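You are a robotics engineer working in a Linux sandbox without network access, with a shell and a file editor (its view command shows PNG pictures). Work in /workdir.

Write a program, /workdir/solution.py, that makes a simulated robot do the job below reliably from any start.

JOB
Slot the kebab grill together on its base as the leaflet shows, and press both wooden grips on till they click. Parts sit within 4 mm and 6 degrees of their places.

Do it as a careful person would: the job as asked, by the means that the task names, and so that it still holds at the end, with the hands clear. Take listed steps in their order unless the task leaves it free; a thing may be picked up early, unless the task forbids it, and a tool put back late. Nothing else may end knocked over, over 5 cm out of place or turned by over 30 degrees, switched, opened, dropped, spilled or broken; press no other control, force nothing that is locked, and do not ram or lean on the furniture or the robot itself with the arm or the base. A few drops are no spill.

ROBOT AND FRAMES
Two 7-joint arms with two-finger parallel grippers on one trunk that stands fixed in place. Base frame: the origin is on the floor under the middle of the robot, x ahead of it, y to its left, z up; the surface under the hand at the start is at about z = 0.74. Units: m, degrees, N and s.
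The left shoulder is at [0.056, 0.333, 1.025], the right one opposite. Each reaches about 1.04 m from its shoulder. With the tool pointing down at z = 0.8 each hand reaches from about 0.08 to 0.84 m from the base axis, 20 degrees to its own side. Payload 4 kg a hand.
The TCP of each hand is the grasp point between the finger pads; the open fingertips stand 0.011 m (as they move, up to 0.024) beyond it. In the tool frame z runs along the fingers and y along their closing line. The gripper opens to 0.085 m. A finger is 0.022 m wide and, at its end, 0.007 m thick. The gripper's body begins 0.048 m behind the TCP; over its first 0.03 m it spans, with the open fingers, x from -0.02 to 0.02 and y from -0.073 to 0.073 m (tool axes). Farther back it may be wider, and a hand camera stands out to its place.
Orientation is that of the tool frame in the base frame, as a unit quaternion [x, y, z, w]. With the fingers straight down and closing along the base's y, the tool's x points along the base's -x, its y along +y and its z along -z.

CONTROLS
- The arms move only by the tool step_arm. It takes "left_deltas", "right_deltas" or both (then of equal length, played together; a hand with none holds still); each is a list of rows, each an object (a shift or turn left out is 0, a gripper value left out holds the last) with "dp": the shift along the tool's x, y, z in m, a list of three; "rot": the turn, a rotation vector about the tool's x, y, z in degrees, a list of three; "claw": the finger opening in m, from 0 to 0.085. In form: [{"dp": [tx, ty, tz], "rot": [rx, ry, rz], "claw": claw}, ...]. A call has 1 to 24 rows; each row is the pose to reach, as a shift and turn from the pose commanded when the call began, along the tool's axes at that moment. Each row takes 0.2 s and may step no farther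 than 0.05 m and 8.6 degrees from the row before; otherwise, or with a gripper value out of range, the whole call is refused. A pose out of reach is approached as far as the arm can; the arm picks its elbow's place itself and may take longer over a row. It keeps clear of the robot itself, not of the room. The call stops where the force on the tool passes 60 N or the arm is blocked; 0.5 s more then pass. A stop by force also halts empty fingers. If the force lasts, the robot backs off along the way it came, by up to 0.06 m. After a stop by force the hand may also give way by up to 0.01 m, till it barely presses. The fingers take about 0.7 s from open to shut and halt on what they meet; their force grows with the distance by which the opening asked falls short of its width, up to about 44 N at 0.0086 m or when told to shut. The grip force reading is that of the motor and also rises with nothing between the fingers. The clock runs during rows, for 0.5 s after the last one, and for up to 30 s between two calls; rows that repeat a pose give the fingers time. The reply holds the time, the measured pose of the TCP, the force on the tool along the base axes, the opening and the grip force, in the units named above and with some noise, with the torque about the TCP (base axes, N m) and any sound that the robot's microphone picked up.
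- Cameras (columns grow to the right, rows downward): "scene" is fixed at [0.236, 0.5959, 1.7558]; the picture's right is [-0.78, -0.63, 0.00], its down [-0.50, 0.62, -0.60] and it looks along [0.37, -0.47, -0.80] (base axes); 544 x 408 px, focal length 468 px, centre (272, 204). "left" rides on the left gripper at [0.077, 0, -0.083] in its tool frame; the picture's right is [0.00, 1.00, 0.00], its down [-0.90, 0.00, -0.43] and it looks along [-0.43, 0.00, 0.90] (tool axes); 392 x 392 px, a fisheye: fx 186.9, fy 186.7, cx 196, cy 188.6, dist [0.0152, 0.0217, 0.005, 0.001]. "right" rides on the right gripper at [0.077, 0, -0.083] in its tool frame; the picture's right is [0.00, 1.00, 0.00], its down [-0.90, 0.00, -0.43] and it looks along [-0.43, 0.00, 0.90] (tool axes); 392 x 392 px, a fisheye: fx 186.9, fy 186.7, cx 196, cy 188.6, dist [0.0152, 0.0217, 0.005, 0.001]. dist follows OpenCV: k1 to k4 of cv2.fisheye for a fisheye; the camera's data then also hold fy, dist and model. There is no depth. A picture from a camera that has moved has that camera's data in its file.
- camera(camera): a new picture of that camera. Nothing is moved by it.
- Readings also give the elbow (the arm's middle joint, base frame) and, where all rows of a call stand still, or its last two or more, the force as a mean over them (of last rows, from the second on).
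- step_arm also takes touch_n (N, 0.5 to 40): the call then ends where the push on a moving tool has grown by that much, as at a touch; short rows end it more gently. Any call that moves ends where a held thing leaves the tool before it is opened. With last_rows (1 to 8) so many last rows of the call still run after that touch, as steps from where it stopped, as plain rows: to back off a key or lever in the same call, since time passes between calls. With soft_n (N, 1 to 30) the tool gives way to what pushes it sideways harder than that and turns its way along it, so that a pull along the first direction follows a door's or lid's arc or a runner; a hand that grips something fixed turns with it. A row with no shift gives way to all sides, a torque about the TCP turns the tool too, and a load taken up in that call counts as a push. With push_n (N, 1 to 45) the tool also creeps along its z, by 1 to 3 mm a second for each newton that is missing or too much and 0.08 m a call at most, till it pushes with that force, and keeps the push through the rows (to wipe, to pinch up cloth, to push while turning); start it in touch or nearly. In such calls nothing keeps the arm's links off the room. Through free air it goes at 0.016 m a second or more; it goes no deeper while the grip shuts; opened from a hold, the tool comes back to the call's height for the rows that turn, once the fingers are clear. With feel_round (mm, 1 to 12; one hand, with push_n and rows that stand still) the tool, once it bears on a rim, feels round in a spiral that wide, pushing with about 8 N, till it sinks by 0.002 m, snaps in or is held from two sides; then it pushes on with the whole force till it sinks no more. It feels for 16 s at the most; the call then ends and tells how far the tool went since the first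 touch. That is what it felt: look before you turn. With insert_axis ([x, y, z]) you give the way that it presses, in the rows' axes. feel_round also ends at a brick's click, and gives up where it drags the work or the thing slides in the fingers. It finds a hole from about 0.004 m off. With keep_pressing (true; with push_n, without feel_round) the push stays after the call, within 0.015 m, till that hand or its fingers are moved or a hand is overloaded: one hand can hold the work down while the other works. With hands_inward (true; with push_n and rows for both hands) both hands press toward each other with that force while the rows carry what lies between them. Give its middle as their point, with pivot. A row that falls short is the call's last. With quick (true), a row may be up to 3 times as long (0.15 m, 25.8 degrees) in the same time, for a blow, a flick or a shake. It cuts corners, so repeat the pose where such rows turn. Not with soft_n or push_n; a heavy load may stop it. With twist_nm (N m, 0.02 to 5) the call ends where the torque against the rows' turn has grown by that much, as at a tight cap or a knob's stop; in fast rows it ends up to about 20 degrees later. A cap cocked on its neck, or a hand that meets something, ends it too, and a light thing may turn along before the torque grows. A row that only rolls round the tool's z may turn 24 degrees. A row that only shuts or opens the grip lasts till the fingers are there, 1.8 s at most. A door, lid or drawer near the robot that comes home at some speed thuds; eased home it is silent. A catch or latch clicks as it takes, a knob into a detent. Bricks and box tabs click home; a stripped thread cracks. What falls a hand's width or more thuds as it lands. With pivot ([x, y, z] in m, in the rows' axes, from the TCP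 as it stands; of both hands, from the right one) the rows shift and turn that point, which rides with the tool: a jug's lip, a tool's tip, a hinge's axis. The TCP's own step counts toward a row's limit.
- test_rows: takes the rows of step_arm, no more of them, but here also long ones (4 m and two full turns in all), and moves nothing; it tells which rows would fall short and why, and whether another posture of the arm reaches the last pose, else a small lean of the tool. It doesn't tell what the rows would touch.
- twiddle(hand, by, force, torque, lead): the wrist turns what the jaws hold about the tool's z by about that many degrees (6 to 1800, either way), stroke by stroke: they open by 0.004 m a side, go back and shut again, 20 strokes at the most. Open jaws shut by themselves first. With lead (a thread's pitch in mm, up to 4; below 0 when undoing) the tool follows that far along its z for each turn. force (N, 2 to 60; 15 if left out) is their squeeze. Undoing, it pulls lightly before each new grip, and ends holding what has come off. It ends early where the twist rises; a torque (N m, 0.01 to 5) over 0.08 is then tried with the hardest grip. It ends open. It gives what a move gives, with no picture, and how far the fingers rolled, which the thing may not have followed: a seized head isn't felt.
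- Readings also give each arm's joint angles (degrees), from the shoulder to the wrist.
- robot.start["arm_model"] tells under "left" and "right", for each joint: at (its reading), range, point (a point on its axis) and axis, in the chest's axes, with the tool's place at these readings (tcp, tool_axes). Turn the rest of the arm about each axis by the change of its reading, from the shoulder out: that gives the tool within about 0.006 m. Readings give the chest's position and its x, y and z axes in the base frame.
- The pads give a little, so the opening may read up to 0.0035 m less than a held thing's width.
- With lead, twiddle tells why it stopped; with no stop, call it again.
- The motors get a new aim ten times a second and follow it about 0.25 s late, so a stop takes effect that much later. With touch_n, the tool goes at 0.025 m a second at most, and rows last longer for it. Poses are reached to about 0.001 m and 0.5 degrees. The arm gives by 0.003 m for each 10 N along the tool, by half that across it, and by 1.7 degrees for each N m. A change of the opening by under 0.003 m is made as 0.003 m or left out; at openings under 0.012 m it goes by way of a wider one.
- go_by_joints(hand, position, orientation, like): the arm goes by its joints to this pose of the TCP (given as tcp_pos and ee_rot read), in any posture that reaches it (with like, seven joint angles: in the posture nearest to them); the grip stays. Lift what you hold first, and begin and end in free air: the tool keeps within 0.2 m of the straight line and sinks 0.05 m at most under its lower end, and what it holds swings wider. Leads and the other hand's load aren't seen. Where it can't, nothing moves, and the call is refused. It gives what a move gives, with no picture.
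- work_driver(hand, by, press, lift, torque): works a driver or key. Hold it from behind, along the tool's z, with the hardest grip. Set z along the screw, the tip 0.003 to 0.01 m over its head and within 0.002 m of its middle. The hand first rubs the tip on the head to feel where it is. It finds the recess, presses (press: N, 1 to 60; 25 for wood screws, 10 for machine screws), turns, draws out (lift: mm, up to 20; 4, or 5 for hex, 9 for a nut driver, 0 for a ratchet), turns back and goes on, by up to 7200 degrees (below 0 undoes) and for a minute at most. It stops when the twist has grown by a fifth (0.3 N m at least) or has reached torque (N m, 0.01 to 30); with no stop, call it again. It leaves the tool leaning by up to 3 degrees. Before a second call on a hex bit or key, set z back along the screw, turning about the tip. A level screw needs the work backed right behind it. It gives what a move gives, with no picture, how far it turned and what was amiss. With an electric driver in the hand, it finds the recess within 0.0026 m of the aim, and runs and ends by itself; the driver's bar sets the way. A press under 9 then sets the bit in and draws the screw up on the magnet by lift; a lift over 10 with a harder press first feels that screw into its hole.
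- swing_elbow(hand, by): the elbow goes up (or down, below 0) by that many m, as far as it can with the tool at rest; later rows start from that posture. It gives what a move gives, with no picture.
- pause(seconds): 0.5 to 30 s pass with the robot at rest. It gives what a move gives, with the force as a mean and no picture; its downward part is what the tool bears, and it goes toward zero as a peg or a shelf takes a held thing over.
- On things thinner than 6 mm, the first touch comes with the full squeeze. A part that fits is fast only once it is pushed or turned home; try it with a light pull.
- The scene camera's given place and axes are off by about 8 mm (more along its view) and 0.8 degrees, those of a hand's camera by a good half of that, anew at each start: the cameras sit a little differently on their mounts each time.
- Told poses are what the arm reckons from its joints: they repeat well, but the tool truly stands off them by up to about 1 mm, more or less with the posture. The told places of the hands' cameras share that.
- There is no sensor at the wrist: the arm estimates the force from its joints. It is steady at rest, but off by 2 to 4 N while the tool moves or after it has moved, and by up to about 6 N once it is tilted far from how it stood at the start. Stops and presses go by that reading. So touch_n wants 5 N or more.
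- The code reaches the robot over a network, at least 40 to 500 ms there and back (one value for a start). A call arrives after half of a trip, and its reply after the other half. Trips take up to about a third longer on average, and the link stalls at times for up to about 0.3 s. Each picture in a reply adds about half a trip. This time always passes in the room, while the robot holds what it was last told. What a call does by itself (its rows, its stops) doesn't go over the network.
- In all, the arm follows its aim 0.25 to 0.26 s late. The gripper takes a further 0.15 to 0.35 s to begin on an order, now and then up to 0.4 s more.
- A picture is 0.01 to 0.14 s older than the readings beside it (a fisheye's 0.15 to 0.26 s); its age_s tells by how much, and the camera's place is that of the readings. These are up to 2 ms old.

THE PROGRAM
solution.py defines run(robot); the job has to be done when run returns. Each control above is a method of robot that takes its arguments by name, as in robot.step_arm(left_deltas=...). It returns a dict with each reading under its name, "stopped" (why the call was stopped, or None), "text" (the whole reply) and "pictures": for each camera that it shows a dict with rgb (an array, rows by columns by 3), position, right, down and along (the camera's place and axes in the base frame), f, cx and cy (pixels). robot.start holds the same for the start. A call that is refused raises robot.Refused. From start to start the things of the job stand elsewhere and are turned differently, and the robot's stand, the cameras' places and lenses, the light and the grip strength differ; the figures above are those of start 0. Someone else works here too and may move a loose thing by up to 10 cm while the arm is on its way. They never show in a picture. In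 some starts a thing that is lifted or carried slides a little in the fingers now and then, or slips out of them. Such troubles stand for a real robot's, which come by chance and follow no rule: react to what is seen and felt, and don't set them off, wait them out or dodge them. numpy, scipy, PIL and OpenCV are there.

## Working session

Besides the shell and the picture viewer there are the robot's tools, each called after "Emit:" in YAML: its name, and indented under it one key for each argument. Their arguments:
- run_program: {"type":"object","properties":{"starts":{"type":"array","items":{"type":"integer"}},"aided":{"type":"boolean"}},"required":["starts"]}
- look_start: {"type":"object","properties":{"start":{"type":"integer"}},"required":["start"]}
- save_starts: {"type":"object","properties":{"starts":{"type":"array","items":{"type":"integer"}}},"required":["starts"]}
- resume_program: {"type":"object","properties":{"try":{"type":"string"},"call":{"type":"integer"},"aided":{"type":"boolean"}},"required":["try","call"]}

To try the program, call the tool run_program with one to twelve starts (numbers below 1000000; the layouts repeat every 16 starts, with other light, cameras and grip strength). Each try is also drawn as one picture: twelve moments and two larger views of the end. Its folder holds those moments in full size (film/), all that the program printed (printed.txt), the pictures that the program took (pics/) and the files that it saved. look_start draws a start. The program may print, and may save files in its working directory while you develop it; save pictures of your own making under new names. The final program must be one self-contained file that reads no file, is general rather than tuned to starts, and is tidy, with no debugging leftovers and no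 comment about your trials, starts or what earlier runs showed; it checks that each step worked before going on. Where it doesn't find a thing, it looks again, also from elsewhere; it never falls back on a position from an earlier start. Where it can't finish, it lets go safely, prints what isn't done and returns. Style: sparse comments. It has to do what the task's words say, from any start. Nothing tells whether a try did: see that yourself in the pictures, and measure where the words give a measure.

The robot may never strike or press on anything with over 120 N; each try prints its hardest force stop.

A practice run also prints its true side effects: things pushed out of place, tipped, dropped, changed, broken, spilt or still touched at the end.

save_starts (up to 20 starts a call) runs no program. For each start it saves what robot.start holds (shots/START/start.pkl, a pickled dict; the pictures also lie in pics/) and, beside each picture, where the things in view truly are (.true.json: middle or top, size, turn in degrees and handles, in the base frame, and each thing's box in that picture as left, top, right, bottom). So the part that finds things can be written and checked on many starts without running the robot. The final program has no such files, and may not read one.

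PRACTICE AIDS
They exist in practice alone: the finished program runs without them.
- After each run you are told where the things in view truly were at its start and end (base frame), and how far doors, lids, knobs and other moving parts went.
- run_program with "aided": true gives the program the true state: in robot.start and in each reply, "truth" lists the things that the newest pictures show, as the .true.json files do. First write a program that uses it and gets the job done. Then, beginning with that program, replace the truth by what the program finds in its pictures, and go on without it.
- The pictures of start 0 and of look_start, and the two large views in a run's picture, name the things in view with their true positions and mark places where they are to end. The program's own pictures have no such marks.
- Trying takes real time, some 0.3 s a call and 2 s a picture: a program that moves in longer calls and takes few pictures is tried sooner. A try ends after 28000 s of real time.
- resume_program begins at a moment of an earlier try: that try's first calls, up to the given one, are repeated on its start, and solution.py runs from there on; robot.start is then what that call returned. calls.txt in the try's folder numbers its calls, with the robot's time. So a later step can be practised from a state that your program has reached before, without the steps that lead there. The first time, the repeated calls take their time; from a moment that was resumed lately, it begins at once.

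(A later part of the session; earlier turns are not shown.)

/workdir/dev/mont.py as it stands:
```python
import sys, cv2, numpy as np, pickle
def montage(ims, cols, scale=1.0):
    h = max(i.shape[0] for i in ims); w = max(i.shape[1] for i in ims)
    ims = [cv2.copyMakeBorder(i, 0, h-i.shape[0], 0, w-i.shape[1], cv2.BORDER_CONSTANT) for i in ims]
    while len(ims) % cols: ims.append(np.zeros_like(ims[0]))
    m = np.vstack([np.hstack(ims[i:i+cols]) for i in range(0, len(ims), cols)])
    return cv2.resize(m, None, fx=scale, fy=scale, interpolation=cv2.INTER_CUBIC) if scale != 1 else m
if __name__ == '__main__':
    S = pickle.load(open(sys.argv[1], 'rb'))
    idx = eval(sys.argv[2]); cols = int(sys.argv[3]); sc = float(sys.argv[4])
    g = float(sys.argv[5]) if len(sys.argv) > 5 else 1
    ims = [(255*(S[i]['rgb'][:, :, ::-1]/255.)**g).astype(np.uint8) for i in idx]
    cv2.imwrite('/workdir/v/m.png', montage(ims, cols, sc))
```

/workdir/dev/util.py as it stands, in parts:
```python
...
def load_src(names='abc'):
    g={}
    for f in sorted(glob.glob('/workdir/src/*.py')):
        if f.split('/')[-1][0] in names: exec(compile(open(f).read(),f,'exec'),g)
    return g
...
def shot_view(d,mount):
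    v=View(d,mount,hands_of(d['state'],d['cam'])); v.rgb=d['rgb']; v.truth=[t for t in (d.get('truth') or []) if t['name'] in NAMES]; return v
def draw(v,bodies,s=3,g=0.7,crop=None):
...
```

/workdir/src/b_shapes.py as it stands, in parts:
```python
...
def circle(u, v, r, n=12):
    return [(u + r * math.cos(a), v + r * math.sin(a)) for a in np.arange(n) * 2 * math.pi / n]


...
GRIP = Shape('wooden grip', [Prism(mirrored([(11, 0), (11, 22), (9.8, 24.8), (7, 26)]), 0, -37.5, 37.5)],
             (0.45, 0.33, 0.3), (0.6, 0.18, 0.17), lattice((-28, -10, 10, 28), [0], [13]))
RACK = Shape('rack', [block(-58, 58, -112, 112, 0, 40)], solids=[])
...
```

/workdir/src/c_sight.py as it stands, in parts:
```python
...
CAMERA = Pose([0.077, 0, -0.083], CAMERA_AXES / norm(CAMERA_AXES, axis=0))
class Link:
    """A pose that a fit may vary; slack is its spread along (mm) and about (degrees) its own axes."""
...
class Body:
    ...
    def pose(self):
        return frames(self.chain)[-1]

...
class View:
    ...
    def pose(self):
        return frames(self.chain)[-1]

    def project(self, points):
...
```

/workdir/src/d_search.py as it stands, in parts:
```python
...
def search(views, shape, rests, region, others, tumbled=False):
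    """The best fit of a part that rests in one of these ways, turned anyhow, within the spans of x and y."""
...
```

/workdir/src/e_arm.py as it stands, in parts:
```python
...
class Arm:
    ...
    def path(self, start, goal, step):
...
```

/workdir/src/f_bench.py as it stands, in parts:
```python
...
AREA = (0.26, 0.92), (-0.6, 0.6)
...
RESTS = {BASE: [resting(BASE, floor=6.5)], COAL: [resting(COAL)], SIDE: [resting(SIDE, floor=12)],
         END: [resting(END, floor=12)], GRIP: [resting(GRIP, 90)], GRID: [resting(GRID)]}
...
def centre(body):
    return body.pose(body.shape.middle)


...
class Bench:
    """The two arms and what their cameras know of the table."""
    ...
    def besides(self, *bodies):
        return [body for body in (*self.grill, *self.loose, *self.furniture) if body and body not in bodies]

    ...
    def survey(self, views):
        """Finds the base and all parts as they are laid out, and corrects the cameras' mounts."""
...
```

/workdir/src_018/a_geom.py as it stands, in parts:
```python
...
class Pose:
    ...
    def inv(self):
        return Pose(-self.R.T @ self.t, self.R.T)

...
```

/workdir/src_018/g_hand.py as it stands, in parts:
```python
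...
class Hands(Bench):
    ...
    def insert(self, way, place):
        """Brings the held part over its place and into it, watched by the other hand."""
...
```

```bash
cd /workdir && cat > dev/t21.py <<'E'
import sys,time,re; sys.path.insert(0,'/workdir/dev')
from util import *
globals().update({k:v for k,v in load_src('abcdef').items() if not k.startswith('__')})
import util; util.View=View; util.Link=Link
class A: pass
S=pickle.load(open('/workdir/runs/'+sys.argv[1]+'/shots.pkl','rb'))
b=Bench.__new__(Bench); b.base, b.fitted, b.loose, b.furniture = None, {}, [], []
arms={n:A() for n in ('left','right')}
for a in arms.values(): a.mount=Link(CAMERA,(4,4,5,.5,.5,.5))
b.arms=[]; views=[shot_view(d,arms[d['cam']].mount) for d in S[:8]]
b.survey(views)
p=search(views,GRIP,RESTS[GRIP],AREA,b.besides()); print(p.rating,p.score,p.seen,b.furniture[0].pose.inv()(centre(p)))
ims=[]
for v in views[:4]+[shot_view(S[i],arms['left'].mount) for i in eval(sys.argv[2])]:
    s=4; im=draw(v,[p],s=s); r=b.furniture[0].pose
    for a,c,_,_ in RACK.edges: 
        for q in v.project(r(np.linspace(a,c,30))): cv2.circle(im,tuple(map(int,np.round((q+.5)*s-.5))),1,(255,255,255),-1)
    uv=v.project(r(RACK.rim)); lo=((uv.min(0)-15)*s).astype(int).clip(0); hi=((uv.max(0)+15)*s).astype(int)
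    ims.append(im[lo[1]:hi[1],lo[0]:hi[0]])
cv2.imwrite('/workdir/v/m.png',montage(ims,3))
E
grep -n "install left side" -A3 runs/018_start31/log.txt | cut -c1-100; OMP_NUM_THREADS=1 python3 dev/t21.py 018_start31 "[32,33]"
```

```text
56: 411.0  >install left side[0.566 0.34  0.792] y90 w3  lean0 c0.3 P[ 0.    -0.065  0.052] y0
57- 424.1    track [31] side[0.567 0.34  0.793] y90 side 0.74/113 err [-1.3  0.1  0.5] t0/0
58- 429.3    track [32] side[0.567 0.34  0.793] y90 side 0.92/150 err [-0.7 -0.2  0.5] t0/0
59- 429.3    track [31, 32] side[0.567 0.34  0.793] y90 side 0.85/264 err [-1.  -0.1  0.5] t0/0
--
67: 495.9  >install left side[0.504 0.339 0.792] y90 w3  lean2 c0.4 P[0.    0.065 0.052] y0
68- 505.6    track [39] side[0.503 0.341 0.792] y90 side 0.65/122 err [-0.6  0.6 -0.1] t0/1
69- 505.6    find side plate ('side[0.503 0.341 0.792] y90', '0.65', 'err [-0.7  0.6  0. ] t0/1')
70- 509.9    track [40] side[0.503 0.341 0.792] y90 side 0.87/152 err [-0.9  0.7 -0.1] t0/1
0.7941176470588235 0.7941176470588235 64 [-0.0655 -0.0762  0.011 ]
```

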